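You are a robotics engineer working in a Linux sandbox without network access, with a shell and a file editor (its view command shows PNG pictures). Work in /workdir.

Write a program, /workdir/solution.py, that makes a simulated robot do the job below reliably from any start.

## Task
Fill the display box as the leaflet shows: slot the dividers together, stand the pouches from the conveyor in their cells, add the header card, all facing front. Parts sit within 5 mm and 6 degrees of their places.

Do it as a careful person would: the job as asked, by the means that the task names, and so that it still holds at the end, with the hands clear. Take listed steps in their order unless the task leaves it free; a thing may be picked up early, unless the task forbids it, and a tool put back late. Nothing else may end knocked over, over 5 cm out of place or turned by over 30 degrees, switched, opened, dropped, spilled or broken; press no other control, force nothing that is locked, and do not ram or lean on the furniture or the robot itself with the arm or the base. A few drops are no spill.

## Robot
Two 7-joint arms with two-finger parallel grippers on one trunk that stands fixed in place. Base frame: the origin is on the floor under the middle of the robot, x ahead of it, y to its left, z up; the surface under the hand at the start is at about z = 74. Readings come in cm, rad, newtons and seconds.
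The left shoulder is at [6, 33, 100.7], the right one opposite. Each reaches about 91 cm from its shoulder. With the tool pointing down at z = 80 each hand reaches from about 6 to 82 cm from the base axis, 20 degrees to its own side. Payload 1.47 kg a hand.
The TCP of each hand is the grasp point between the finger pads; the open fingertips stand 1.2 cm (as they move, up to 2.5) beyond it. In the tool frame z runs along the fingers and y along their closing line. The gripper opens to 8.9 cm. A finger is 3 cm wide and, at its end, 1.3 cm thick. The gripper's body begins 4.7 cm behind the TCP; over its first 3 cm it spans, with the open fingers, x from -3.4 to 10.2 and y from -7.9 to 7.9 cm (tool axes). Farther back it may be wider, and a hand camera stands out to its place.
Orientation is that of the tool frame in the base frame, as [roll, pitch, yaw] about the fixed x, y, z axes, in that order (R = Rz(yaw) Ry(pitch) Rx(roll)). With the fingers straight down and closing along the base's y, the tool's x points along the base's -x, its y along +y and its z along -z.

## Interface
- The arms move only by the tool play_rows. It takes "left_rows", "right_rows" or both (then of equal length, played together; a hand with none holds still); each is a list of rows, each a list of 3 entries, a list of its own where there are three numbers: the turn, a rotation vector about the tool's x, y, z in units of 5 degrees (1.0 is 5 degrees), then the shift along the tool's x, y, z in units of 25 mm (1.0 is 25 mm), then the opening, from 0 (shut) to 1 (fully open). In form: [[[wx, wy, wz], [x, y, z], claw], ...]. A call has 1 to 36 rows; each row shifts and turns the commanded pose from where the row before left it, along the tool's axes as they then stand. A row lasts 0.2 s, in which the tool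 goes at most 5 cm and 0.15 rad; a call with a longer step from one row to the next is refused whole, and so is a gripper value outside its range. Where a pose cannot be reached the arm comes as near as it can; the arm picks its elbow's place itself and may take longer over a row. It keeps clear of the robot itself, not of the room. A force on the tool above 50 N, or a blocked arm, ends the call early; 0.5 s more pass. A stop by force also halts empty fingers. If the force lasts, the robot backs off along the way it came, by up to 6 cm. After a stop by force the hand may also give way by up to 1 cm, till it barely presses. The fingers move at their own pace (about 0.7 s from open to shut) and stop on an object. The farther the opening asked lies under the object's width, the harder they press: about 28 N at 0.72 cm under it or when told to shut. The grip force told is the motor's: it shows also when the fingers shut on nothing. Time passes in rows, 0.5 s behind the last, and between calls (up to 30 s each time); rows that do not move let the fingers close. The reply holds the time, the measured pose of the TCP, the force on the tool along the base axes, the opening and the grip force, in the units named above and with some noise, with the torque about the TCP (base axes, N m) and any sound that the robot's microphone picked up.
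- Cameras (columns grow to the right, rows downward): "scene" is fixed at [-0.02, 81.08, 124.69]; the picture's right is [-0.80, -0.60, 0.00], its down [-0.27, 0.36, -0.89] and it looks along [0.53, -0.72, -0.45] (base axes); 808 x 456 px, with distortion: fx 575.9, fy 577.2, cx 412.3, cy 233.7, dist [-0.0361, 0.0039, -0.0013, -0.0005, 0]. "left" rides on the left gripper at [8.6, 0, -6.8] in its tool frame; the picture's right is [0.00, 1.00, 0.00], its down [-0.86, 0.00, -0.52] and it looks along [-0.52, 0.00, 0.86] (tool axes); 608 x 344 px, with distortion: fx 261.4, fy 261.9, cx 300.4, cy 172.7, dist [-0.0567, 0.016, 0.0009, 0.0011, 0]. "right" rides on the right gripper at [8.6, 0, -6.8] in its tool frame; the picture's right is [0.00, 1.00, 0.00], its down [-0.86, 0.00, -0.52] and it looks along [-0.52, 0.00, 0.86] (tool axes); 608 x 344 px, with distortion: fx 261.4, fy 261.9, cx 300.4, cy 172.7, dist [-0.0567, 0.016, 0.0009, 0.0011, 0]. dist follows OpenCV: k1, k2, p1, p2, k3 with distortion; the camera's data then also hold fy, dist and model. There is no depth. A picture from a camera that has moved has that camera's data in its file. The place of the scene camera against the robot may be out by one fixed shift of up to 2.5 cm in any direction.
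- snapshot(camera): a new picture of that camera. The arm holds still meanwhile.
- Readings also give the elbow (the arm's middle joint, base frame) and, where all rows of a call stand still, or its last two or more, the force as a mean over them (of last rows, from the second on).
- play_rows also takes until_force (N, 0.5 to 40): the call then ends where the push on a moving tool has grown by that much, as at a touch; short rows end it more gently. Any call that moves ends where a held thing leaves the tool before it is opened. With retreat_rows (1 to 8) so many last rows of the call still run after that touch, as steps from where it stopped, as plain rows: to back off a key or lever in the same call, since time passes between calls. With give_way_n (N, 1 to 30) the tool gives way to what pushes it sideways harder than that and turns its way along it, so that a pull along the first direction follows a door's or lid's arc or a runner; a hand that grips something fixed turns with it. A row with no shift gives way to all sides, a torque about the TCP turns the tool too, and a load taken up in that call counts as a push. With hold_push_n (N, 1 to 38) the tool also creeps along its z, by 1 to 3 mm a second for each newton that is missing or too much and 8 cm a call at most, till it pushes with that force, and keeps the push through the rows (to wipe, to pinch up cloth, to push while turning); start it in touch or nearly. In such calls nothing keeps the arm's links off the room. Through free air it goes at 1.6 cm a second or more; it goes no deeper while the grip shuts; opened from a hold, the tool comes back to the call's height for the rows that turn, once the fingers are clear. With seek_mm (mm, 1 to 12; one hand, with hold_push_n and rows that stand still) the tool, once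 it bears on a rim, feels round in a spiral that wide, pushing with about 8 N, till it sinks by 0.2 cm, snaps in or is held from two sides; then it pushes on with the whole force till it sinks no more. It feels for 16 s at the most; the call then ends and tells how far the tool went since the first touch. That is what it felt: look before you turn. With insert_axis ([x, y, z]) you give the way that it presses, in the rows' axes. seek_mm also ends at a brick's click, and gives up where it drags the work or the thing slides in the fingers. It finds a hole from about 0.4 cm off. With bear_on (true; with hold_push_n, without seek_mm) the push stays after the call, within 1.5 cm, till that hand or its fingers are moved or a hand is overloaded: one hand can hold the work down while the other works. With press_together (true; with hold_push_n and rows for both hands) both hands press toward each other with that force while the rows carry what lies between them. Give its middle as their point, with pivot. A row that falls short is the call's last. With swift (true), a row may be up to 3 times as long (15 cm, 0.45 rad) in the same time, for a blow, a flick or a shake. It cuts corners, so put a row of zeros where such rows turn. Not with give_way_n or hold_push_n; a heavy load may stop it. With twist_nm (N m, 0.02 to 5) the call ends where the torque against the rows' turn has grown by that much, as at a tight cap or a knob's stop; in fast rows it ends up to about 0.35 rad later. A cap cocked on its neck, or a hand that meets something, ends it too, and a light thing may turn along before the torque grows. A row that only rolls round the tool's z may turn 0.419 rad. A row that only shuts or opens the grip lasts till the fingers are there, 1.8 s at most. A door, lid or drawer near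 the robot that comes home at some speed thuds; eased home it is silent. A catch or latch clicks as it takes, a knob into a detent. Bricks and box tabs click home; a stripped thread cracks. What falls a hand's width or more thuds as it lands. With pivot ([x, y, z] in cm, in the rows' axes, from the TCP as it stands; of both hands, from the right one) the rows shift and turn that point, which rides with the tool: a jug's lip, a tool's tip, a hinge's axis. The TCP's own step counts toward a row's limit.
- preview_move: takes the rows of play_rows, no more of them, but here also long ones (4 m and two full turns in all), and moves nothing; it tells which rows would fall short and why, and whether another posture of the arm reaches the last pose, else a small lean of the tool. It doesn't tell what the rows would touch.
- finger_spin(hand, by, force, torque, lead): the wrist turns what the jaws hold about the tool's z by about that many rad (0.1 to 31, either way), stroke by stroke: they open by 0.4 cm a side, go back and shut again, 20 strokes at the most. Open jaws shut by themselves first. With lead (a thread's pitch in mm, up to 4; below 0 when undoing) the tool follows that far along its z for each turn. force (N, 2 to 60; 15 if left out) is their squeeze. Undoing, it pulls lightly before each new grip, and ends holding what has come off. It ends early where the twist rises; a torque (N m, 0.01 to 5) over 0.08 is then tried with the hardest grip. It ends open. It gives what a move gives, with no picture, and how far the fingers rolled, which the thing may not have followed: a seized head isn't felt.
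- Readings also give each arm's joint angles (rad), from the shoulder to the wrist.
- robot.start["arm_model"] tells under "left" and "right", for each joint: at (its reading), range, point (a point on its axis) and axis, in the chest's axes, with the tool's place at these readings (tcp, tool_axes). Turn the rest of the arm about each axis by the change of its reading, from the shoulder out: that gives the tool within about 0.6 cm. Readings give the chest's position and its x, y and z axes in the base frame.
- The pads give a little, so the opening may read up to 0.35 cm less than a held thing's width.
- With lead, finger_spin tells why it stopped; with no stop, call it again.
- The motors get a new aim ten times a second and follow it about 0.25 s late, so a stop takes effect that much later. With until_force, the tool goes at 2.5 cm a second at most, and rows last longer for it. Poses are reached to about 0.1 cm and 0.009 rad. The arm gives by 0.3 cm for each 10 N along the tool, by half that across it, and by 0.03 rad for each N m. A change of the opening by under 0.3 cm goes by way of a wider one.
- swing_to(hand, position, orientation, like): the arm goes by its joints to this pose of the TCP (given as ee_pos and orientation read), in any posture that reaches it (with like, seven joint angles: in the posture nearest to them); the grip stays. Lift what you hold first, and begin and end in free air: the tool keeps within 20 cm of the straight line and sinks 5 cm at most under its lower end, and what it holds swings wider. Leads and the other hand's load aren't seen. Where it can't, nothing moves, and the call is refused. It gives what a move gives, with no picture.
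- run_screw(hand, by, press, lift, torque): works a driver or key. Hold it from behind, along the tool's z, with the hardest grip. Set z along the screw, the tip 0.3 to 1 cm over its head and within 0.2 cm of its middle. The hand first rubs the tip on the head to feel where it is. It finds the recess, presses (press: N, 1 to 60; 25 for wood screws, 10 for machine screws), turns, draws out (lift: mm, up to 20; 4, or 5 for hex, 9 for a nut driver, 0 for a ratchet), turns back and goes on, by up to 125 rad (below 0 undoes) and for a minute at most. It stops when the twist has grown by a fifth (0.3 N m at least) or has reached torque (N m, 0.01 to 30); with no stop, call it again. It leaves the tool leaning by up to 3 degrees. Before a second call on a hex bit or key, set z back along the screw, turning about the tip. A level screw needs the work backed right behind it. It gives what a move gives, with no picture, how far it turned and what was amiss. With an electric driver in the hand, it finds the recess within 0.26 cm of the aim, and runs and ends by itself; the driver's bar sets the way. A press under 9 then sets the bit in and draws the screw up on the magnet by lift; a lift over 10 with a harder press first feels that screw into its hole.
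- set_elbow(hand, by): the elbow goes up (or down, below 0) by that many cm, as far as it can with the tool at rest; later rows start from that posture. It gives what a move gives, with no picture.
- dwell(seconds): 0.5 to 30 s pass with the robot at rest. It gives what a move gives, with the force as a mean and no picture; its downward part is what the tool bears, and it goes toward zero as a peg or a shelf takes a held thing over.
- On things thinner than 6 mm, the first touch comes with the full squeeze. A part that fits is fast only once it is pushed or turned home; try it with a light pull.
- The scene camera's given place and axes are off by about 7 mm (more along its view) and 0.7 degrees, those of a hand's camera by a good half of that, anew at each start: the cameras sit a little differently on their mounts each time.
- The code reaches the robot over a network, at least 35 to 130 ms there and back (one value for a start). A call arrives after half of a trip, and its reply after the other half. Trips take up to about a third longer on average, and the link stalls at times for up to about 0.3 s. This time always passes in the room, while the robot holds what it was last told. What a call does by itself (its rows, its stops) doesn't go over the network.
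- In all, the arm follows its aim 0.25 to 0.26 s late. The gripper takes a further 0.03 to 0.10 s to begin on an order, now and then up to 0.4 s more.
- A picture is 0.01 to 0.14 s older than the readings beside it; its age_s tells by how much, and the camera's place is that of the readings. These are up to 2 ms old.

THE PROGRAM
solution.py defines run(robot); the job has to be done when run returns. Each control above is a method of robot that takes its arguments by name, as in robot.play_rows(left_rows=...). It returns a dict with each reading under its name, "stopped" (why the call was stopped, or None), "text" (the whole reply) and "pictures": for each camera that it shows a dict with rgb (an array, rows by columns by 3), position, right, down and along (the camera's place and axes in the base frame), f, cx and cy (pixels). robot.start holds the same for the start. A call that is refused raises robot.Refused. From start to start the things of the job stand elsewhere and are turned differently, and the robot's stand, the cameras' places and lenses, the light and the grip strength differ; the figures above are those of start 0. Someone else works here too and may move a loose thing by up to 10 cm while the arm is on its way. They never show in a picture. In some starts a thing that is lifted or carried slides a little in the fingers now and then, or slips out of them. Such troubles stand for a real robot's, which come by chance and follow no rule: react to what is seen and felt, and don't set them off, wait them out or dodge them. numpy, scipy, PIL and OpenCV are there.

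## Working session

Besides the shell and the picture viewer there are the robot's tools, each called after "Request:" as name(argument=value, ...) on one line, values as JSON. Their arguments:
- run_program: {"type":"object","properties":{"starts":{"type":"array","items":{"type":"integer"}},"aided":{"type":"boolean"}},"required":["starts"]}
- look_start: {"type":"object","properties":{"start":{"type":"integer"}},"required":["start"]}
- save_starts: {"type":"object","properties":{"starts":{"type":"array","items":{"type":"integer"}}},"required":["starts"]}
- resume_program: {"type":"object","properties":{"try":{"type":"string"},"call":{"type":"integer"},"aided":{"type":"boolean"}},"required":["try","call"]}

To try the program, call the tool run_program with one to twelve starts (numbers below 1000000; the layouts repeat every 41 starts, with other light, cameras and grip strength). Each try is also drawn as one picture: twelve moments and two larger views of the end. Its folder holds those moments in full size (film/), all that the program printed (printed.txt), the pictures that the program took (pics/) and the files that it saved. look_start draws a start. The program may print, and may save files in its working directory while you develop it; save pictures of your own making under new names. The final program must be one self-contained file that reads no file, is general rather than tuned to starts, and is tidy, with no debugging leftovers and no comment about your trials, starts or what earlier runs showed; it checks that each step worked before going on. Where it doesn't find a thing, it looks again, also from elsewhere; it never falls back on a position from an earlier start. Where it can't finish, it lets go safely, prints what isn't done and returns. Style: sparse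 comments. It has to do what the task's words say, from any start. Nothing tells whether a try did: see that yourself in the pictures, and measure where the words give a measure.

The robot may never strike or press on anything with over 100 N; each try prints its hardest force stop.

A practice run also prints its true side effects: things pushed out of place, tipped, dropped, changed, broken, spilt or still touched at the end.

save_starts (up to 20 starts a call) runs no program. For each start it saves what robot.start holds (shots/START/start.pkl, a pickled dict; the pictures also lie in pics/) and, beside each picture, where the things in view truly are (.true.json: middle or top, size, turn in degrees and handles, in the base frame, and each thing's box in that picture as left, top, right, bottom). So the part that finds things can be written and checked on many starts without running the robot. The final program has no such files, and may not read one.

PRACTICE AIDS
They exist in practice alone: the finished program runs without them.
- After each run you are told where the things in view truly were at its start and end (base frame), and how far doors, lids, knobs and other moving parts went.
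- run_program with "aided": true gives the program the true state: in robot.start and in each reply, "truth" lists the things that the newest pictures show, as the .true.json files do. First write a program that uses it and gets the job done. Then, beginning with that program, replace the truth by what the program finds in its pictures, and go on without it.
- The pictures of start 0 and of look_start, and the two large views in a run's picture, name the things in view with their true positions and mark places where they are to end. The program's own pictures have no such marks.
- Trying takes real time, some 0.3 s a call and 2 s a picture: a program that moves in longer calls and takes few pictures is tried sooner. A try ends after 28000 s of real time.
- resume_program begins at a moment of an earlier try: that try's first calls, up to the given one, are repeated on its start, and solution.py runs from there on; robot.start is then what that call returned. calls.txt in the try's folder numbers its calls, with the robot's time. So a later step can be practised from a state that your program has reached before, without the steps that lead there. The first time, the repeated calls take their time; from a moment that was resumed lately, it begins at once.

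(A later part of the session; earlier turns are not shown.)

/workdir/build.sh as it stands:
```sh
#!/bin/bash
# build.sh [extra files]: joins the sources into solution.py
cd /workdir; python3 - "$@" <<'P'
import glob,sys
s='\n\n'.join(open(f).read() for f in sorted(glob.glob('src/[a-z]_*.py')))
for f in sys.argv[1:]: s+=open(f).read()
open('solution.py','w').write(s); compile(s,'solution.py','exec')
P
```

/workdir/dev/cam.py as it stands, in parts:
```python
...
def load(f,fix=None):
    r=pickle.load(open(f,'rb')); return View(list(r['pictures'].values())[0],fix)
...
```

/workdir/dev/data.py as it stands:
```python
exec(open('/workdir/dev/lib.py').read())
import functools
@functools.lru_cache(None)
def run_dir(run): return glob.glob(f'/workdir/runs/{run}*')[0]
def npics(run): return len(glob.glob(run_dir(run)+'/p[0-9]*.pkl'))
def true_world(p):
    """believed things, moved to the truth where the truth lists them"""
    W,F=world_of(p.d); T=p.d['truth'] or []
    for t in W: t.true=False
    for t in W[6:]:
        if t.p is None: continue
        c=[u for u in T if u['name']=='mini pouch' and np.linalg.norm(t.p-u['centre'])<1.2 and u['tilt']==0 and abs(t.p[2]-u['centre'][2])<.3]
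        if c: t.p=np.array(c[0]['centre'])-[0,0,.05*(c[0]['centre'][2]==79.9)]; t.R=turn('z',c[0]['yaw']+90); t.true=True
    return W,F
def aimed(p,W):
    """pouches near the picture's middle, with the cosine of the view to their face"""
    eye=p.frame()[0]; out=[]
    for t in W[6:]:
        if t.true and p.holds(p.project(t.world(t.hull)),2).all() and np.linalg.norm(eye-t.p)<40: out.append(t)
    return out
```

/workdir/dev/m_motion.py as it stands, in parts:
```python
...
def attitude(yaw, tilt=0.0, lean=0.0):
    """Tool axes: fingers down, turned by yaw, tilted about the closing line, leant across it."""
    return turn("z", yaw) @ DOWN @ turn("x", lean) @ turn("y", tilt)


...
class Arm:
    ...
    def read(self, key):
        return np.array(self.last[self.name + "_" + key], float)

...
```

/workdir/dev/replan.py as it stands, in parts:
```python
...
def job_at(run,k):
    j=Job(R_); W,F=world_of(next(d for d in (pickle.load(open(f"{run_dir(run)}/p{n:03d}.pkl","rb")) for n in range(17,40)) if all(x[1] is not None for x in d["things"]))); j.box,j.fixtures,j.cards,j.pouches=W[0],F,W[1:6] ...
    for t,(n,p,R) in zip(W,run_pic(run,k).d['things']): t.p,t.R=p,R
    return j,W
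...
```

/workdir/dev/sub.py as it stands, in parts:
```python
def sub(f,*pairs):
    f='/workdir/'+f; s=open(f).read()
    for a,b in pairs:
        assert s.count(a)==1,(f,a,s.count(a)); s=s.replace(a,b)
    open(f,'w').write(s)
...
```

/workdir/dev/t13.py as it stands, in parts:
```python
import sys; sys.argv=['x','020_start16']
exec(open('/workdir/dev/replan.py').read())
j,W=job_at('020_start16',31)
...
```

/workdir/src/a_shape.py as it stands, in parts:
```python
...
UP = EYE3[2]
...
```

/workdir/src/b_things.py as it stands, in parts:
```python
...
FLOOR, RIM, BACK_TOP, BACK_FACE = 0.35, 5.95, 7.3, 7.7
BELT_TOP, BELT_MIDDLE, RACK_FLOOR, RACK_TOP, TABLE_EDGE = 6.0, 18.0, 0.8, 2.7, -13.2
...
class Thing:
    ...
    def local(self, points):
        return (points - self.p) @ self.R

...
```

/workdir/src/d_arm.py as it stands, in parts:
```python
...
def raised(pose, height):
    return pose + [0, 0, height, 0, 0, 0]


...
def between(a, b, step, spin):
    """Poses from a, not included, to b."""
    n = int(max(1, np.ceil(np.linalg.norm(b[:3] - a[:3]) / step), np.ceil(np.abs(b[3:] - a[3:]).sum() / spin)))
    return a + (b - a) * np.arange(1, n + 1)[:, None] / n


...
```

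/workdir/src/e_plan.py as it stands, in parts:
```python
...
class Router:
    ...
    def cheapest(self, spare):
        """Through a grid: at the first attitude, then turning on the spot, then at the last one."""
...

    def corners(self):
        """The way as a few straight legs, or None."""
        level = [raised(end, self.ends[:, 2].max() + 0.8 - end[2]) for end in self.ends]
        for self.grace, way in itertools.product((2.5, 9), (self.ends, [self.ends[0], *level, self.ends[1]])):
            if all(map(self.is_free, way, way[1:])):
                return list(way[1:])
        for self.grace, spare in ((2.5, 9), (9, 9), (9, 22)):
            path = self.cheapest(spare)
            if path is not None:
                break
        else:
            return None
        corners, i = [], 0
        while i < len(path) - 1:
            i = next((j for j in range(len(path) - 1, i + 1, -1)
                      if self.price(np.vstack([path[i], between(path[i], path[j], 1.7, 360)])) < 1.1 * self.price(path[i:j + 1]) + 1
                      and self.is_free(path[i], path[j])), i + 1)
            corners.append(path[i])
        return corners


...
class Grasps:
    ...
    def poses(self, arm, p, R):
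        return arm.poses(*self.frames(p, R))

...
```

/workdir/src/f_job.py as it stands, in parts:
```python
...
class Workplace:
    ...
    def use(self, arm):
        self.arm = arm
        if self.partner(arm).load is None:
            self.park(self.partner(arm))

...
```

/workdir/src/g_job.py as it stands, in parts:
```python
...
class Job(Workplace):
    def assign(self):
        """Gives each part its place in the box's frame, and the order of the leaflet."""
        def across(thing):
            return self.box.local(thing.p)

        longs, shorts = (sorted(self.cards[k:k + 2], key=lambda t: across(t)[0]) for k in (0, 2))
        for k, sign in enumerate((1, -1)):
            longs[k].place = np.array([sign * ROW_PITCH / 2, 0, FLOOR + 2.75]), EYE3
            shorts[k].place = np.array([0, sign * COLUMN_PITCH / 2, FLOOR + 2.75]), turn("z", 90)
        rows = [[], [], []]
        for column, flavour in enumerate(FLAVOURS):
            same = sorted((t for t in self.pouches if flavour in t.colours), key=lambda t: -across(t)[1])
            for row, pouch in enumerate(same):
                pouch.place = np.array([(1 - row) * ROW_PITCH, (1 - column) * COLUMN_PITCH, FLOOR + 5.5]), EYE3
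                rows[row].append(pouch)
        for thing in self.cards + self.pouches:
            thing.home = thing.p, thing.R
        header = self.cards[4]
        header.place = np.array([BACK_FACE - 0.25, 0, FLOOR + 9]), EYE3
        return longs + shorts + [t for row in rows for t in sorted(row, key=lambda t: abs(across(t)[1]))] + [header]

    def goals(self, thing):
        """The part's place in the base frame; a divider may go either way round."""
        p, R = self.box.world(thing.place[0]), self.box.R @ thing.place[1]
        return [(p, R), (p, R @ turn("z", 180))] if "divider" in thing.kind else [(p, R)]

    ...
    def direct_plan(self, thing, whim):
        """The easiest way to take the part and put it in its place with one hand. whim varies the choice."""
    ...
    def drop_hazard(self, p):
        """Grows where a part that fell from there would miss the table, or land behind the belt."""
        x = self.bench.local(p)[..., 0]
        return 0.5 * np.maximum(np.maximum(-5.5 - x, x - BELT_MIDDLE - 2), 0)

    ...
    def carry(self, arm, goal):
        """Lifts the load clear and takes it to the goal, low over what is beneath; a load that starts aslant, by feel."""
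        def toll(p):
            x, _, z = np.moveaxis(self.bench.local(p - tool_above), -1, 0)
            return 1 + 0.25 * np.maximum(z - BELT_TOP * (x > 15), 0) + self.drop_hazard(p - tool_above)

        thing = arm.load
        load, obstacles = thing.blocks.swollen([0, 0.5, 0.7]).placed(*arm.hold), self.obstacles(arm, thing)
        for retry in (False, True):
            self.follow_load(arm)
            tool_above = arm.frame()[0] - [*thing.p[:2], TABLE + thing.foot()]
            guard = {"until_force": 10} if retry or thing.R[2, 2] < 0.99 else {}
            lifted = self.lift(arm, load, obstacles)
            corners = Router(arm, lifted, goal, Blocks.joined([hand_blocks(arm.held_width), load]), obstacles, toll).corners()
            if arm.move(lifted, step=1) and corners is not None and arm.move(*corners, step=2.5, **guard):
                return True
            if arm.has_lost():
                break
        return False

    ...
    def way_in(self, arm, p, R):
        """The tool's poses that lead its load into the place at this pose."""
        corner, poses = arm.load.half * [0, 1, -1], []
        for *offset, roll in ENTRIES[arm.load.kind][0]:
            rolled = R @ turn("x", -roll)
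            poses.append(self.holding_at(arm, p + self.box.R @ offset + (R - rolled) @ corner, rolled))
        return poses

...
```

```bash
cd /workdir && cat src/b_things.py; cat dev/inject.py dev/cfg.py; cat dev/log.sh
```

```text
# Parts have their thickness along x (the front looks along -x), their width along y and their top along z.
# The box's frame stands on the table under the middle of its cells.
COLOURS = ("card",) + FLAVOURS
FLOOR, RIM, BACK_TOP, BACK_FACE = 0.35, 5.95, 7.3, 7.7
BELT_TOP, BELT_MIDDLE, RACK_FLOOR, RACK_TOP, TABLE_EDGE = 6.0, 18.0, 0.8, 2.7, -13.2
ROW_PITCH, COLUMN_PITCH = 4.7, 7.9
CLEARINGS = np.array([(3, -41), (-9, -18), (-9, 19), (8, 53)])
# How far a pose may be off along and about a thing's own axes.
STANDING = np.array([1.0, 1.0, 0.004, 0.02, 0.02, 12.0])
RACKED = np.array([0.6, 0.6, 0.004, 0.02, 0.6, 2.0])
LEANING = np.array([0.6, 0.6, 0.004, 0.02, 3.0, 2.0])
ANYHOW = np.array([0.6, 0.6, 0.6, 6.0, 6.0, 6.0])


class Thing:
    """A rigid thing: blocks bound it and core lies within it.

    patches are convex areas of one colour, marks sample its skin, rim a card's edges.
    """

    def __init__(self, kind, blocks, colours=(), patches=(), marks=None, hull=None, rim=None, core=None):
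        self.kind, self.blocks, self.colours, self.patches, self.rim = kind, blocks, colours, patches, rim
        self.core = core or blocks
        self.name = kind if kind != "pouch" else colours[0] + " pouch"
        self.hull = blocks.corners().reshape(-1, 3) if hull is None else hull
        self.half = np.abs(self.hull).max(0)
        self.radius = np.linalg.norm(self.half) + 0.5
        if marks is not None:
            self.point, self.normal, self.area = marks[:, :3], marks[:, 3:6], marks[:, 6]
            self.colour, self.chance = marks[:, 7].astype(int), marks[:, 8]
        self.p, self.R = None, EYE3
        self.play = {"pouch": STANDING, "header card": LEANING}.get(kind, RACKED)
        self.home, self.place, self.doubt = None, None, None
        self.done = self.fallen = self.caught = False

    def world(self, points):
        return points @ self.R.T + self.p

    def local(self, points):
        return (points - self.p) @ self.R

    def solid(self):
        return self.blocks.placed(self.p, self.R)

    def foot(self):
        """The height of the lowest point over the table."""
        return self.world(self.hull)[:, 2].min() - TABLE


def flat_marks(span, normal, colour, step, chance=0.95):
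    ends = np.reshape(span, (3, 2)).astype(float)
    size = ends[:, 1] - ends[:, 0]
    counts = np.maximum(np.round(size / step), 1).astype(int)
    points = ends[:, 0] + (np.array(list(np.ndindex(*counts))) + 0.5) / counts * size
    area = np.prod(size[size > 0]) / len(points)
    return np.array([[*p, *normal, area, COLOURS.index(colour), chance] for p in points])


def rim_marks(*edges):
    """From (y0, z0, y1, z1) of edges that have the card on their left: rows of point, direction, outward normal, length."""
    rows = []
    for (y0, z0, y1, z1), x in itertools.product(edges, (-0.15, 0.15)):
        a, b = np.array([x, y0, z0]), np.array([x, y1, z1])
        length = np.linalg.norm(b - a)
        n, along = int(length ** 0.8) + 2, (b - a) / length
        rows += [[*(a + (b - a) * (k + 0.5) / n), *along, 0, along[2], -along[1], length / n] for k in range(n)]
    return np.array(rows)


def make_box():
    guides = [(x0, x1, 11.7 * s, 12.5 * s, FLOOR, 5.5) for x0, x1 in ((-6.9, -2.7), (-2, 2), (2.7, 6.9)) for s in (-1, 1)]
    blocks = Blocks.spanning(
        (-7.2, -6.9, -12.8, 12.8, 0, RIM), (BACK_FACE, 8, -12.8, 12.8, 0, BACK_TOP), (6.9, 7.2, -12.8, 12.8, 0, 5.2),
        (-7.2, 8, -12.8, -12.5, 0, RIM), (-7.2, 8, 12.5, 12.8, 0, RIM), (-6.9, 6.9, -11.7, 11.7, 0, FLOOR), *guides)
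    patches = [("card", cuboid(-7.2, 8, -12.8, 12.8, 0, RIM), None),
               ("card", cuboid(BACK_FACE, 8, -12.8, 12.8, 0, BACK_TOP), None)]
    marks = [flat_marks((-7.2, 8, -12.8, 12.8, RIM, RIM), UP, "card", 2.2)]
    marks += [flat_marks((-7.2, 8, y, y, 0, RIM), (0, np.sign(y), 0), "card", 3) for y in (-12.8, 12.8)]
    marks += [flat_marks((-7.2, -7.2, y - 4.2, y + 4.2, 0, RIM), (-1, 0, 0), c, 3, 0.4)
              for y, c in zip((8.5, 0, -8.5), FLAVOURS)]
    return Thing("box", blocks, ("card",), patches, np.vstack(marks))


def make_divider(kind):
    half, slot, side = (12.35, COLUMN_PITCH / 2, 1) if kind == "long divider" else (6.75, ROW_PITCH / 2, -1)
    span = (-0.15, 0.15, -half, half, -2.75, 2.75)
    marks = [flat_marks((x, x) + span[2:], (np.sign(x), 0, 0), "card", half / 9) for x in span[:2]]
    marks += [flat_marks(span[:4] + (z, z), (0, 0, np.sign(z)), "card", 2, 0.7) for z in span[4:]]
    end, edges = half - 0.55, [(slot - 0.75, 2.75, 0.75 - slot, 2.75)]
    edges += [(-end, -2.75, end, -2.75), (half, -2.2, half, 2.2), (-half, 2.2, -half, -2.2)]
    edges += [(end, 2.75, slot + 0.75, 2.75), (-slot - 0.75, 2.75, -end, 2.75)]
    edges += [edge for y in (-slot, slot) for edge in ((y + 0.25, 2.2, y + 0.25, 0), (y - 0.25, 0, y - 0.25, 2.2))]
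    return Thing(kind, Blocks.spanning(span), ("card",), [("card", cuboid(*span), None)], np.vstack(marks),
                 rim=rim_marks(*side * np.array(edges)))


def make_header():
    span, front = (-0.15, 0.15, -12.3, 12.3, -9, 9), np.array([-1.0, 0, 0])
    bands = [(c, (-0.15, -0.15, y - 4.1, y + 4.1, -3.4, 5.28)) for y, c in zip((8.2, 0, -8.2), FLAVOURS)]
    patches = [(c, cuboid(*s), front) for c, s in bands] + [("card", cuboid(*span), -front)]
    marks = [flat_marks(s, front, c, 1.6, 0.9) for c, s in bands]
    marks.append(flat_marks((0.15, 0.15) + span[2:], -front, "card", 2.5))
    rim = rim_marks((-12, -9, 12, -9), (12.3, -8.5, 12.3, 8.5), (12, 9, -12, 9), (-12.3, 8.5, -12.3, -8.5))
    return Thing("header card", Blocks.spanning(span), COLOURS, patches, np.vstack(marks), rim=rim)


def pouch_skin(side, across, z):
    """A point of the front (side -1) or back (1); across runs from -1 to 1."""
    bulge = np.interp(z, [-5.5, -3.5, -1.5, 0.5, 2.5, 4.25], [1.73, 1.65, 1.5, 1.12, 0.45, 0.03])
    return np.array([side * bulge * (1 - across ** 2) ** 0.72, across * min(3.28 + 0.054 * z, 3.5), z])


def make_pouch(flavour):
    body = np.array([pouch_skin(s, a, z) for s in (-1, 1) for a in np.sin(np.linspace(-1, 1, 13) * np.pi / 2)
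                     for z in (-5.5, -3.5, -1.5, 0.5, 2.5, 4.25)])
    marks = []
    for side, a, z in itertools.product((-1, 1), np.linspace(-6 / 7, 6 / 7, 7), np.linspace(-4.95, 4.95, 10)):
        p = pouch_skin(side, a, z)
        n = side * np.cross(pouch_skin(side, a + 0.14, z) - pouch_skin(side, a - 0.14, z),
                            pouch_skin(side, a, z + 0.55) - pouch_skin(side, a, z - 0.55))
        if side < 0:
            blank = np.hypot(p[1] / 1.7, (z + 0.5) / 1.45) < 1
            chance = 0.65 if abs(p[1]) < 2.3 and (1.2 < z < 3.6 or -4.2 < z < -2.2) else 0.92
        else:
            blank, chance = abs(p[1]) < 2.45 and -4 < z < 3.4, 0.92
        marks.append([*p, *unit(n), np.linalg.norm(n), COLOURS.index(flavour), 0.04 if blank or z > 4.25 else chance])
    marks += [[*pouch_skin(s, a, -5.5) * [0.5, 1, 1], 0, 0, -1, 2.3, COLOURS.index(flavour), 0.6]
              for s in (-1, 1) for a in (-0.55, 0, 0.55)]
    blocks = Blocks.spanning((-1.7, 1.7, -2, 2, -5.5, 0), (-1.1, 1.1, -3.3, 3.3, -5.5, 2.5), (-0.45, 0.45, -3.5, 3.5, 2.5, 5.5))
    hull = np.vstack([body, cuboid(0, 0, -3.5, 3.5, 5.5, 5.5)])
    core = Blocks.spanning((-1.45, 1.45, -1.1, 1.1, -5.5, -1.5), (-0.7, 0.7, -2.4, 2.4, -5.5, 1), (-0.1, 0.1, -3.1, 3.1, -5.5, 5.5))
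    return Thing("pouch", blocks, (flavour,), [(flavour, body, None)], np.array(marks), hull, core=core)


def make_part(kind, flavour=FLAVOURS[0]):
    return make_pouch(flavour) if kind == "pouch" else make_header() if kind == "header card" else make_divider(kind)


def make_fixtures():
    """The bench, the leaflet on its stand and the box's printed front, in the frame of the box between its stops."""
    stops = [(x - 2.15, x + 2.15, y - 2.2, y + 2.2, 0, 1.2) for x in (-6.35, 7.2) for y in (-12.15, 12.15)]
    racks = [(-7.3, 7.3, 24, 37, 0, RACK_FLOOR), (-5, 5, -33, -21, 0, RACK_FLOOR)]
    racks += [(x + 0.25 * s, x + 1.25 * s, y - 6.1, y + 6.1, 0, RACK_TOP)
              for x, y in ((-5.5, 30.5), (0, 30.5), (5.5, 30.5), (-3, -27), (3, -27)) for s in (-1, 1)]
    conveyor = [(12.75, 23.2, -66, 48, 2.4, 5.6), (13.4, 22.5, -66, 48, 2.4, BELT_TOP)]
    conveyor += [(12.1, 23.8, y - 2.2, y + 2.2, 0, 2.7) for y in (-49, 39)]
    bench = Blocks.spanning((TABLE_EDGE, 90, -150, 150, -8, 0), *conveyor, *racks, *stops)
    sheet = Blocks.spanning((-1.5, 3, -23, 23, -17, 17)).placed([40.4, -5, 22.3], turn("y", 35))
    stand = Blocks.spanning((28.5, 50, -28, 18, 0, 10))
    panel = Blocks.spanning((-7.2, -7.1, -12.8, 12.8, 0, RIM - 0.3))
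    return [Thing("bench", bench), Thing("leaflet", Blocks.joined([sheet, stand]), COLOURS), Thing("front panel", panel, FLAVOURS)]


def finger_tip(opening):
    """How far the fingertips stand beyond the TCP."""
    return 2.5 - 1.3 * (opening / FULL_OPEN) ** 2.5


def finger_blocks(opening):
    y, tip = opening / 2, finger_tip(opening)
    return Blocks.spanning(*[span for s in (-1, 1) for span in ((-1.5, 1.5, s * y, s * (y + 1.3), tip - 4.2, tip),
                                                                (-1.9, 1.9, s * y, s * (y + 2.8), -4.7, tip - 3.8))])


def wrist_blocks(opening):
    wide = max(5.1, opening / 2 + 3.45)
    return Blocks.spanning((-3.4, 3.4, -wide, wide, -8, -4.7), (-5.6, 5.6, -5.1, 5.1, -30, -8), (3.4, 10.6, -2.6, 2.6, -11, -4.9))


def hand_blocks(opening):
    return Blocks.joined([finger_blocks(opening), wrist_blocks(opening)])

# ---- practice only: let go on purpose during a carry ----
_CFG = dict(chance=0.5, only=None, salt=0, times=(2.0, 5.8), kinds='lsph')
_I = dict(rng=None, at=None, tried=set())
_carry = Job.carry
def _carry2(j, arm, goal):
    if _I['rng'] is None: _I['rng'] = np.random.default_rng([int(abs(v) * 100) for v in j.robot.start['left_ee_pos']] + [_CFG['salt']])
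    if id(arm.load) not in _I['tried'] and arm.load.kind[0] in _CFG['kinds']:
        _I['tried'].add(id(arm.load))
        if _I['rng'].random() < _CFG['chance']: _I['at'] = _S['gt'] + _I['rng'].uniform(*_CFG['times'])
    r = _carry(j, arm, goal); _I['at'] = None
    return r
Job.carry = _carry2
def _rows(s, **kw):
    f = _Spy.__getattr__(s, 'play_rows'); key = [k for k in kw if k.endswith('_rows')][0]; rows = kw[key]
    if _I['at'] is not None and _I['at'] < s.t + .2 * len(rows) + .5:
        i = int(np.clip((_I['at'] - s.t) / .2 - 1, 0, min(30, len(rows) - 1))); _I['at'] = None; _log('DROP on purpose')
        f(**{key: rows[:i] + [[w, v, .13] for w, v, c in rows[i:i + 2]] + [[[0] * 3, [0] * 3, .13]] * 3})
        return dict(f(**{key: [[[0] * 3, [0] * 3, 0]]}), stopped='the held thing left the tool')
    return f(**kw)
_Spy.play_rows = _rows
_fit = Job.fit
def _fit2(j, t):
    try: _fit(j, t); _log('FITTED', _cmp(t))
    except Stuck as e:
        _log('STUCK', e, _cmp(t))
        for a in j.arms:
            if a.load: j.put_aside(a)
        raise
Job.fit = _fit2
_assign = Job.assign
Job.assign = lambda j: [t for k, t in enumerate(_assign(j)) if _CFG['only'] is None or k in _CFG['only']]
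_CFG.update(chance=.6, only=None, salt=5, times=(2.8, 6.2), kinds='ph'); _S['limit'] = 1100; _S['shoves'] = 1
#!/bin/bash
# log.sh run: the lines that tell of drops and recovery
for r in /workdir/runs/$1*; do echo "== $(basename $r)"; grep -v '^ *$' $r/printed.txt | grep -v " lower \| carry \| locate \|take True.* w0\.[23][0-9]* *\[\|find_delivered\| elbow \|fit_box\|DROP on${X:+\|$X}" | sed 's/doubt.*\] \[/[/; s/ \[[0-9.]*s\]$//; s/  */ /g; s/ divider at//; s/ pouch at//; s/^ *[0-9.]* c[0-9]* //; s/\[ /[/g' | cut -c1-${W:-170} | tail -${N:-45}; done
```

```bash
cd /workdir && cat dev/replan.py | head -60; ls dev; python3 - <<'E'
import json,glob,numpy as np
for s in list(range(0,41,4)):
    fs=glob.glob(f'shots/{s}/pics/*.true.json')
    d={}
    for f in fs:
        j=json.load(open(f))
        for t in (j if isinstance(j,list) else j.get('things',j)):
            d[t['name']]=t
    if s==0: print(list(d.items())[0])
    print(s, sorted((round(t.get('middle',t.get('top'))[1]),round(t.get('middle',t.get('top'))[0]),n[:8]) for n,t in d.items() if ('pouch' in n and 'nut' not in n) or 'box' in n))
E
```

```text
# replan.py run pic index [x y z yaw tiltaxis...]: plans from the believed state saved with a picture
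s=open('/workdir/dev/data.py').read(); exec(s)
class R_:
    start=pickle.load(open(f"/workdir/shots/{int(run_dir(sys.argv[1]).split('start')[1])%41}/start.pkl",'rb'))
def job_at(run,k):
    j=Job(R_); W,F=world_of(next(d for d in (pickle.load(open(f"{run_dir(run)}/p{n:03d}.pkl","rb")) for n in range(17,40)) if all(x[1] is not None for x in d["things"]))); j.box,j.fixtures,j.cards,j.pouches=W[0],F,W[1:6],W[6:]; j.bench,_,j.panel=F; j.unsurveyed=Blocks.spanning(); j.assign()
    for t,(n,p,R) in zip(W,run_pic(run,k).d['things']): t.p,t.R=p,R
    return j,W
def show_plan(j,t,r): print(r and (r.put.__name__,round(r.cost,1), r.arm.name, r.grasp.width, r.grasp.poses(r.arm, t.p, t.R)[3:].round(), r.grasp.poses(r.arm, *r.goal).round(), r.grasp.p))
if sys.argv[0].endswith('replan.py'):
    j,W=job_at(sys.argv[1],int(sys.argv[2])); t=W[int(sys.argv[3])]; print(t.name,j.box.local(t.p),t.R[:,2])
    for flip in (0,180):
        t.R=t.R@turn('y',flip); t0=time.time(); show_plan(j,t,j.direct_plan(t,0)); show_plan(j,t,j.relay_plan(t,0)); print([len(j.first_grasps(t,a,0)) for a in j.arms],time.time()-t0)
aided.py
aided2.py
ba0.py
base.py
boxdrift.py
brief.sh
cam.py
cases.pkl
cfg.py
colhist.py
colstat.py
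data.py
dbg.py
drops.sh
est.py
feet.py
fitdims.py
fitpouch.py
fitpouch2.py
hook.py
inject.py
joint.py
lib.py
log.sh
m_motion.py
mk.sh
mkcases.py
mock.py
mont.py
moved.py
o0.txt
o1.py
o1.txt
ortho.py
part.sh
replan.py
show.py
slides.py
stage.py
sub.py
t1.py
t10.py
t11.py
t12.py
t13.py
t14.py
t15.py
t16.py
t17.py
t18.py
t19.py
t2.py
t20.py
t21.py
t22.py
t3.py
t4.py
t5.py
t6.py
t7.py
t8.py
t9.py
tomo.py
v.png
x1.py
('long divider strip', {'name': 'long divider strip', 'centre': [37.0, 35.5, 77.5], 'size': [24.7, 0.3, 5.5], 'yaw': -90.0, 'tilt': 0, 'foot_top_z': [74.8, 80.3], 'box': [304, 53, 495, 66]})Traceback (most recent call last):
  File "<stdin>", line 10, in <module>
  File "<stdin>", line 10, in <genexpr>
TypeError: 'NoneType' object is not subscriptable
```

```bash
cd /workdir && python3 - <<'E'
import json,glob,numpy as np
for s in list(range(0,41,3)):
    d={}
    for f in glob.glob(f'shots/{s}/pics/*.true.json'):
        j=json.load(open(f))
        for t in (j if isinstance(j,list) else j.get('things',j)):
            d[t['name'],tuple(t['centre'])]=t
    b=[t for (n,c),t in d.items() if 'box' in n][0]['centre']
    print(s, ' '.join(f"{n[0]}({c[0]-b[0]+.4:.0f},{c[1]-b[1]:.0f})" for (n,c) in sorted(d,key=lambda k:k[1][1]) if 'pouch' in n and 'nut' not in n))
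E
cat dev/mock.py | head -70; ls runs | tail -20
```

```text
0 m(17,-50) m(18,-34) m(18,-22) m(18,-12) m(17,-1) m(18,8) m(18,18) m(18,30) m(18,39)
3 m(19,-48) m(18,-30) m(18,-22) m(17,-12) m(17,-1) m(18,10) m(17,20) m(18,29) m(18,38)
6 m(18,-48) m(18,-32) m(18,-23) m(16,-13) m(16,-0) m(19,9) m(18,18) m(19,28) m(19,38)
9 m(19,-48) m(17,-30) m(18,-22) m(16,-13) m(18,-2) m(18,9) m(17,21) m(18,30) m(19,42)
12 m(19,-46) m(18,-31) m(18,-22) m(18,-12) m(18,-3) m(19,5) m(18,18) m(18,28) m(17,37)
15 m(18,-44) m(19,-31) m(18,-22) m(18,-12) m(16,-2) m(18,8) m(18,18) m(19,28) m(18,41)
18 m(18,-40) m(19,-31) m(20,-22) m(18,-11) m(18,-2) m(19,10) m(18,18) m(14,32) m(18,41)
21 m(18,-51) m(18,-32) m(18,-22) m(18,-12) m(18,-2) m(19,9) m(18,19) m(17,30) m(19,42)
24 m(22,-44) m(18,-34) m(18,-25) m(18,-10) m(15,-1) m(17,9) m(15,18) m(17,29) m(19,39)
27 m(20,-47) m(18,-34) m(18,-22) m(19,-12) m(17,-3) m(17,8) m(19,18) m(19,30) m(18,40)
30 m(18,-42) m(19,-31) m(17,-22) m(16,-12) m(18,-2) m(16,8) m(18,18) m(18,28) m(18,39)
33 m(18,-42) m(17,-31) m(18,-20) m(18,-11) m(18,-0) m(18,10) m(19,20) m(18,29) m(18,39)
36 m(19,-50) m(18,-31) m(17,-23) m(17,-12) m(18,-2) m(18,8) m(19,18) m(18,27) m(18,39)
39 m(18,-40) m(18,-31) m(18,-21) m(18,-12) m(18,0) m(18,9) m(17,19) m(17,29) m(18,38)
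# mock.py start [drop spec: name@n:x,y,z,yaw,tilt ...]   crude stand-in for the simulator
import os,sys,pickle,json,glob,copy
os.environ['OMP_NUM_THREADS']='1'; os.environ['OPENBLAS_NUM_THREADS']='1'
exec(open('/workdir/dev/lib.py').read())
os.makedirs('/tmp/mk%d'%os.getpid(),exist_ok=True); os.chdir('/tmp/mk%d'%os.getpid())
exec(open('/workdir/dev/hook.py').read())
RGB={'card':(150,115,85),'teal':(20,130,145),'yellow':(215,160,25),'red':(190,40,35),'grey':(150,150,152),'white':(225,225,225),'dark':(45,45,45)}
def box_quads(B,col,step=2.5):
    out=[]
    for c,h,A in zip(B.centre,B.half,B.axes):
        for k in range(3):
            i,j=(k+1)%3,(k+2)%3; ni,nj=(int(min(np.ceil(2*h[a]/step),12)) for a in (i,j))
            for s in (-1,1):
                for a in range(ni):
                    for b in range(nj):
                        q=np.zeros((4,3)); q[:,k]=s*h[k]; q[:,i]=(np.array([a,a+1,a+1,a])/ni*2-1)*h[i]; q[:,j]=(np.array([b,b,b+1,b+1])/nj*2-1)*h[j]
                        out.append((c+q@A.T,col(q.mean(0),k,s) if callable(col) else col,s*A[:,k]))
    return out
def mesh(t):
    if t.kind=='pouch':
        Q=[]; A=np.sin(np.linspace(-1,1,11)*np.pi/2); Z=[-5.5,-4,-3,-1.5,-.5,.5,1.5,2.5,3.4,4.25,5.5]
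        for s in (-1,1):
            for a,b in zip(A,A[1:]):
                for z,w in zip(Z,Z[1:]):
                    q=np.array([pouch_skin(s,a,z),pouch_skin(s,b,z),pouch_skin(s,b,w),pouch_skin(s,a,w)]); m=q.mean(0)
                    blank=m[2]>4.25 or (np.hypot(m[1]/1.7,(m[2]+.5)/1.45)<1 if s<0 else abs(m[1])<2.45 and -4<m[2]<3.4)
                    Q.append((q,'white' if blank else t.colours[0],s*unit(np.cross(q[1]-q[0],q[3]-q[0]))))
        Q+=[(np.array([pouch_skin(-1,a,-5.5),pouch_skin(-1,b,-5.5),pouch_skin(1,b,-5.5),pouch_skin(1,a,-5.5)]),t.colours[0],-UP) for a,b in zip(A,A[1:])]
    elif t.kind=='header card':
        Q=[q for q in box_quads(t.blocks,'card') if q[2][0]>-.5]
        for y,c in zip((8.2,0,-8.2),FLAVOURS):
            for z0,z1,col in((-9,-3.4,'white'),(-3.4,5.28,c),(5.28,9,'white')): Q+=[q for q in box_quads(Blocks.spanning((-.15,.15,y-4.1,y+4.1,z0,z1)),col) if q[2][0]<-.5]
    elif t.kind=='bench': Q=box_quads(Blocks(t.blocks.centre[2:],t.blocks.half[2:],t.blocks.axes[2:]),'grey',2)
    else: Q=box_quads(t.blocks,'card',1.6)
    return np.array([q[0] for q in Q]),np.array([RGB[q[1]] for q in Q],float),np.array([q[2] for q in Q])
class Mock:
    class Refused(Exception): pass
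    def __init__(s,n,drops):
        s.start=pickle.load(open(f'/workdir/shots/{n%41}/start.pkl','rb')); T=truth_at(n%41); s.t=0; s.drops=drops; s.grips={}
        b=[t for t in T if t['name']=='display box'][0]['centre']; O=np.array([b[0]-.4,b[1],74.]); s.O=O
        s.box=make_box(); s.box.p=O; s.bench=make_fixtures()[0]; s.bench.p=O; s.W=[]
        for k,p in [('long divider',(-5.5,30.5,3.55)),('long divider',(0,30.5,3.55)),('short divider',(-3,-27,3.55)),('short divider',(3,-27,3.55))]:
            t=make_divider(k); t.p=O+p; s.W.append(t)
        t=make_header(); t.p=O+(5.9,30.5,9.8); t.R=turn('y',2.5); s.W.append(t)
        P=[t for t in T if t['name']=='mini pouch']; assert len(P)==9,len(P)
        for u,f in zip(P,np.random.default_rng(n).permutation(FLAVOURS*3)):
            t=make_pouch(str(f)); t.p=np.array(u['centre']); t.R=turn('z',u['yaw']+90); s.W.append(t)
        for t in s.W+[s.box,s.bench]: t.mesh=mesh(t)
        s.arms={h:Arm(s,h) for h in ('left','right')}; s.st={h:dict(p=a.frame()[0],R=a.frame()[1],w=8.9,held=None,roll=a.roll()) for h,a in s.arms.items()}
        s.cam={h:(a.camera,a.frame()[1].T@np.array([s.start['pictures'][h][k] for k in('right','down','along')]).T) for h,a in s.arms.items()}
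        s.start=dict(s.start,pictures={h:s.snapshot(h)['pictures'][h] for h in s.arms})
    def truth(s): return [dict(name=_NAMES[t.kind],centre=(t.p+([.4,0,3.7] if t is s.box else 0)).round(2).tolist(),yaw=round(np.degrees(np.arctan2(t.R[1,1],t.R[0,1]))-180),tilt=round(np.degrees(np.arccos(min(t.R[2,2],1))))) for t in s.W+[s.box]]
    def snapshot(s,camera):
        st=s.st[camera]; A=st['R']@s.cam[camera][1]; shot=dict(s.start['pictures'][camera],position=st['p']+st['R']@s.cam[camera][0],right=A[:,0],down=A[:,1],along=A[:,2])
        pic=Picture(shot,np.zeros(6),None); im=np.full((344*2,608*2,3),170,np.uint8); eye=pic.frame()[0]
        M=[(t.world(t.mesh[0]),t.mesh[1],t.mesh[2]@t.R.T) for t in s.W+[s.box,s.bench]]
        o=s.st['left' if camera=='right' else 'right']; F=box_quads(Blocks.joined([finger_blocks(st['w']).placed(st['p'],st['R']),hand_blocks(o['w']).placed(o['p'],o['R'])]),'dark'); M.append((np.array([q[0] for q in F]),np.full((len(F),3),45.),np.array([q[2] for q in F])))
        Q,C,N=(np.concatenate(c) for c in zip(*M)); m=Q.mean(1); d=np.linalg.norm(m-eye,axis=1); ok=(((eye-m)*N).sum(1)>0)&(((Q-eye)@A[:,2]).min(1)>.45*d)
        U=np.round(((pic.project(Q)+.5)*2-.5)*16).astype(np.int32); C=C*(.8+.2*N[:,2:]+.08*N[:,:1])
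        for k in np.argsort(-d):
            if ok[k]: cv2.fillConvexPoly(im,U[k],C[k].tolist(),cv2.LINE_8,4)
        shot['rgb']=cv2.resize(im,(608,344),interpolation=cv2.INTER_AREA); return dict(pictures={camera:shot},text='',truth=s.truth())
    def reply(s,stopped=None):
        r=dict(stopped=stopped,text='',time=s.t,truth=s.truth())
        for h,st in s.st.items():
            a=s.arms[h]; r.update({h+'_ee_pos':st['p'].copy(),h+'_orientation':Rot.from_matrix(st['R']).as_euler('xyz'),h+'_width':st['w'],h+'_wrist_force':[0,0,0],h+'_elbow':[8,42*a.side,130],h+'_gripper_force':0,
                h+'_joint angles':[0]*6+[np.radians(st['roll'])*a.side]})
        return r
    def level(s,p):
        x,y,_=p-s.O; return 74+(BELT_TOP if 12.3<x<23.7 else FLOOR if abs(x)<8 and abs(y)<12 else .8 if abs(x)<7 and 21<abs(y)<37 else 0)
031_start13
031_start14
031_start9
032_start1044
032_start1045
032_start1046
032_start1047
032_start1048
032_start1049
032_start1050
032_start1051
032_start1052
032_start1053
040_start1049
040_start2102
041_start2003
041_start2015
041_start2025
041_start2047
041_start2061
```

```bash
cd /workdir && cp -r src old/src_041 && cat > dev/t23.py <<'E'
import sys
exec(open('/workdir/dev/replan.py').read().split("if sys.argv[0]")[0])
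import matplotlib; matplotlib.use('Agg'); import matplotlib.pyplot as plt
runs=sys.argv[1:]; fig,ax=plt.subplots(1,len(runs),figsize=(3.2*len(runs),8),squeeze=False)
for run,A in zip(runs,ax[0]):
    j,W=job_at(run,19); order=j.assign(); tot=np.zeros(5)
    for t in order[:4]: t.p,t.R=j.goals(t)[0]
    for a in j.arms: a.aim=a.rest.copy()
    for n,t in enumerate(order[4:-1]):
        pl=j.direct_plan(t,0)
        if pl is None: print('no direct plan',j.box.local(t.p)); t.p,t.R=j.goals(t)[0]; continue
        a=pl.arm; j.arm=a; a.aim=pl.grasp.poses(a,t.p,t.R); a.load=t; a.hold=(-pl.grasp.held_p@pl.grasp.held_R,pl.grasp.held_R.T); a.held_width=.3
        path=[a.aim.copy()]
        def move(*ps,**k):
            for p in ps: path.extend(between(path[-1],p,.5,5))
            a.aim=np.array(ps[-1]); return True
        a.move=move; a.frame=lambda: (a.aim[:3],attitude(a.aim)); a.has_lost=lambda:False
        t0=time.time(); ok=j.carry(a,j.way_in(a,*pl.goal)[0]); dt=time.time()-t0
        P=np.array(path); F=j.box.local(P[:,:3]+attitude(P)@a.hold[0])-5.5*UP; d=np.linalg.norm(np.diff(F,axis=0),axis=1); F1=F[1:]
        tot+=[d.sum(),d@((F1[:,0]>7.5)&(F1[:,0]<14.5)&(F1[:,1]>-14)),d@(F1[:,0]<-5.6),d@(F1[:,2]>11),dt]
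        A.scatter(F[:,0],F[:,1],c=F[:,2],vmin=0,vmax=20,s=4,cmap='jet'); A.text(F[0,0]+2,F[0,1],f'{n}{t.name[0]}{a.name[0].upper()}{"" if ok else "FAIL"}')
        t.p,t.R=pl.goal; a.load=None; a.aim=a.rest.copy()
    for c,h in zip(j.bench.blocks.centre[1:],j.bench.blocks.half[1:]): A.add_patch(plt.Rectangle(c[:2]-h[:2],*2*h[:2],fill=False,lw=.3))
    A.add_patch(plt.Rectangle((-7.2,-12.8),15.2,25.6,fill=False)); A.axvline(-13.2); A.set_aspect(1); A.set_ylim(-55,48); A.set_xlim(-16,30)
    print(run,'length,corridor,front,high,time',tot.round(1))
plt.tight_layout(); plt.savefig('/workdir/dev/v.png',dpi=75)
E
grep -n "def run_dir" -A4 dev/data.py; ls runs/032_start1044 | head -5; python3 -c "import matplotlib" ; python3 dev/t23.py 032_start1044 032_start1045 032_start1046 032_start1047 041_start2025
```

```text
4:def run_dir(run): return glob.glob(f'/workdir/runs/{run}*')[0]
5-def npics(run): return len(glob.glob(run_dir(run)+'/p[0-9]*.pkl'))
6-def true_world(p):
7-    """believed things, moved to the truth where the truth lists them"""
8-    W,F=world_of(p.d); T=p.d['truth'] or []
calls.txt
film
film.png
p001.pkl
p001.pngTraceback (most recent call last):
  File "<string>", line 1, in <module>
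    import matplotlib
ModuleNotFoundError: No module named 'matplotlib'
Traceback (most recent call last):
  File "/workdir/dev/t23.py", line 3, in <module>
    import matplotlib; matplotlib.use('Agg'); import matplotlib.pyplot as plt
    ^^^^^^^^^^^^^^^^^
ModuleNotFoundError: No module named 'matplotlib'
```

```bash
cd /workdir && python3 - <<'E'
s=open('dev/t23.py').read()
s=s.replace("import matplotlib; matplotlib.use('Agg'); import matplotlib.pyplot as plt\n","")
s=s.replace("fig,ax=plt.subplots(1,len(runs),figsize=(3.2*len(runs),8),squeeze=False)","ims=[np.full((540,250,3),255,np.uint8) for _ in runs]; px=lambda p:(int((p[0]+16)*5),int((50-p[1])*5))").replace("zip(runs,ax[0])","zip(runs,ims)")
s=s.replace("A.scatter(F[:,0],F[:,1],c=F[:,2],vmin=0,vmax=20,s=4,cmap='jet'); A.text(F[0,0]+2,F[0,1],f'{n}{t.name[0]}{a.name[0].upper()}{\"\" if ok else \"FAIL\"}')",
 "[cv2.circle(A,px(f),2,cv2.applyColorMap(np.uint8([[np.clip(f[2]*12.7,0,255)]]),cv2.COLORMAP_JET)[0,0].tolist(),-1) for f in F]; cv2.putText(A,f'{n}{t.name[0]}{a.name[0].upper()}{\"\" if ok else \"FAIL\"}',px(F[0]+[5,0,0]),0,.45,(0,0,0))")
s=s.replace("A.add_patch(plt.Rectangle(c[:2]-h[:2],*2*h[:2],fill=False,lw=.3))","cv2.rectangle(A,px(c-h),px(c+h),(150,150,150))")
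s=s.replace("A.add_patch(plt.Rectangle((-7.2,-12.8),15.2,25.6,fill=False)); A.axvline(-13.2); A.set_aspect(1); A.set_ylim(-55,48); A.set_xlim(-16,30)","cv2.rectangle(A,px((-7.2,-12.8)),px((8,12.8)),(0,0,0)); cv2.line(A,px((-13.2,60)),px((-13.2,-60)),(0,0,0))")
s=s.replace("plt.tight_layout(); plt.savefig('/workdir/dev/v.png',dpi=75)","cv2.imwrite('/workdir/dev/v.png',np.hstack(ims))")
open('dev/t23.py','w').write(s)
E
python3 dev/t23.py 032_start1044 032_start1045 032_start1046 032_start1047 041_start2025
```

```text
032_start1044 length,corridor,front,high,time [284.3  97.7   0.   35.8   8. ]
032_start1045 length,corridor,front,high,time [371.7 111.9   0.   55.5   4.4]
032_start1046 length,corridor,front,high,time [373.1 112.    0.   52.9   3.9]
032_start1047 length,corridor,front,high,time [266.5  84.6   0.   54.9   5.7]
041_start2025 length,corridor,front,high,time [250.4  92.6   0.   21.6   7.3]
```

View /workdir/dev/v.png

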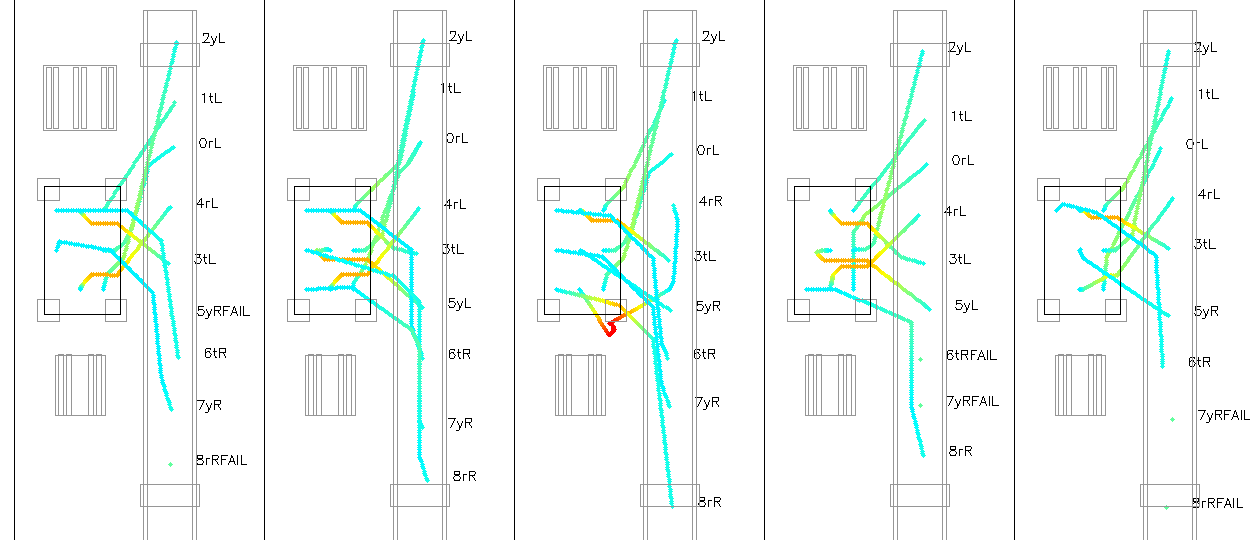

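```bash
cd /workdir && sed -i 's/a.frame=lambda: (a.aim/a.frame=lambda a=a: (a.aim/' dev/t23.py && python3 dev/t23.py 032_start1044 032_start1045 032_start1046 032_start1047 041_start2025; cp dev/v.png /tmp/v0.png
python3 - <<'E'
exec(open('/workdir/dev/sub.py').read())
sub('src/g_job.py',
("""        longs, shorts = (sorted""","""        def crossings(row):
            \"\"\"How often a pouch has to pass a filled cell on the way from its side of the box.\"\"\"
            return sum((a.place[0][1] - b.place[0][1]) * across(b)[1] > 0 for a, b in itertools.combinations(row, 2))

        longs, shorts = (sorted"""),
("""        return longs + shorts + [t for row in rows for t in sorted(row, key=lambda t: abs(across(t)[1]))] + [header]
""","""        back, *ahead = (sorted(row, key=lambda t: abs(across(t)[1])) for row in rows)
        return longs + shorts + back + [t for row in ahead for t in min(itertools.permutations(row), key=crossings)] + [header]
"""),
("""            x, _, z = np.moveaxis(self.bench.local(p - tool_above), -1, 0)
            return 1 + 0.25 * np.maximum(z - BELT_TOP * (x > 15), 0) + self.drop_hazard(p - tool_above)

        thing = arm.load
""","""            x, y, z = np.moveaxis(self.bench.local(p - tool_above), -1, 0)
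            in_gap = pouch & (x > BACK_FACE - 1) & (x < 15.5) & (y > -15)
            return 1 + 0.25 * np.maximum(z - BELT_TOP * (x > 15.5), 0) + (1 + 3 * pouch) * self.drop_hazard(p - tool_above) + 3 * in_gap

        thing, pouch = arm.load, arm.load.kind == "pouch"
"""),
("obstacles, toll).corners()","obstacles, toll).corners(not pouch)"))
sub('src/e_plan.py',
('''    def corners(self):
        """The way as a few straight legs, or None."""
        level = [raised(end, self.ends[:, 2].max() + 0.8 - end[2]) for end in self.ends]
        for self.grace, way in itertools.product((2.5, 9), (self.ends, [self.ends[0], *level, self.ends[1]])):
            if all(map(self.is_free, way, way[1:])):
                return list(way[1:])
        for self.grace, spare in ((2.5, 9), (9, 9), (9, 22)):
            path = self.cheapest(spare)
            if path is not None:
                break
        else:
            return None
        corners, i = [], 0
''','''    def plain(self):
        level = [raised(end, self.ends[:, 2].max() + 0.8 - end[2]) for end in self.ends]
        for self.grace, way in itertools.product((2.5, 9), (self.ends, [self.ends[0], *level, self.ends[1]])):
            if all(map(self.is_free, way, way[1:])):
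                return list(way[1:])
        return None

    def corners(self, thrifty=False):
        """The way as a few straight legs, or None. A thrifty way minds the toll even where a plain one is free."""
        return self.winding() or self.plain() if thrifty else self.plain() or self.winding()

    def winding(self):
        for self.grace, spare in ((2.5, 9), (9, 9), (9, 22)):
            path = self.cheapest(spare)
            if path is not None:
                break
        else:
            return None
        corners, i = [], 0
'''))
sub('src/g_job.py',("corners(not pouch)","corners(pouch)"))
E
cat dev/lib.py | head -20; ./build.sh; python3 dev/t23.py 032_start1044 032_start1045 032_start1046 032_start1047 041_start2025; python3 -c "
import cv2,numpy as np; cv2.imwrite('dev/v.png',np.vstack([cv2.imread('/tmp/v0.png'),cv2.imread('dev/v.png')]))"
```

```text
032_start1044 length,corridor,front,high,time [357.7  90.4   0.   57.5   3.6]
032_start1045 length,corridor,front,high,time [360.7  87.2   0.   55.5   3.7]
032_start1046 length,corridor,front,high,time [357.1  89.6   0.   57.1   2.8]
032_start1047 length,corridor,front,high,time [346.7  77.2   0.   54.9   2.9]
041_start2025 length,corridor,front,high,time [366.1  75.5   0.   21.6   3.3]
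import os
os.environ['OMP_NUM_THREADS']='1'; os.environ['OPENBLAS_NUM_THREADS']='1'
import pickle,glob,json,time,sys
exec(''.join(open(f).read()+'\n\n' for f in sorted(glob.glob('/workdir/src/[a-z]_*.py'))))
np.set_printoptions(precision=2,suppress=True,linewidth=170)
def tool_of(shot):
    A=np.array([shot['right'],shot['down'],shot['along']]).T
    C=np.array([[0,1,0],[-.857,0,-.515],[-.515,0,.857]]).T
    R=A@C.T; return np.array(shot['position'])-R@[8.6,0,-6.8],R
def pic_of(shot,mount,opening=8.9):
    p=Picture(shot,mount,finger_blocks(opening).placed(*tool_of(shot))); p.rgb=shot['rgb']; return p
def load_pic(f,mount,opening=8.9): return pic_of(list(pickle.load(open(f,'rb'))['pictures'].values())[0],mount,opening)
def truth_at(s):
    th={}
    for c in ['scene','left','right']:
        for t in json.load(open(f'/workdir/shots/{s}/pics/000_{c}.true.json'))['things']: th[(t['name'],tuple(t['centre']))]=t
    return list(th.values())
def yaw_of(R): return np.degrees(np.arctan2(R[1,0],R[0,0]))
def draw(pic,things,others=(),scale=2):
    im=cv2.resize(np.clip(pic.image[:,:,::-1],0,255).astype(np.uint8),None,fx=scale,fy=scale,interpolation=cv2.INTER_CUBIC)
032_start1044 length,corridor,front,high,time [369.3  53.2   0.   35.8   2.7]
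032_start1045 length,corridor,front,high,time [364.1  65.8   0.   56.5   3.3]
032_start1046 length,corridor,front,high,time [372.   54.7   0.   37.1   3.3]
032_start1047 length,corridor,front,high,time [363.2  53.5   0.   36.4   2.1]
041_start2025 length,corridor,front,high,time [367.9  60.    0.   32.6   3.3]
```

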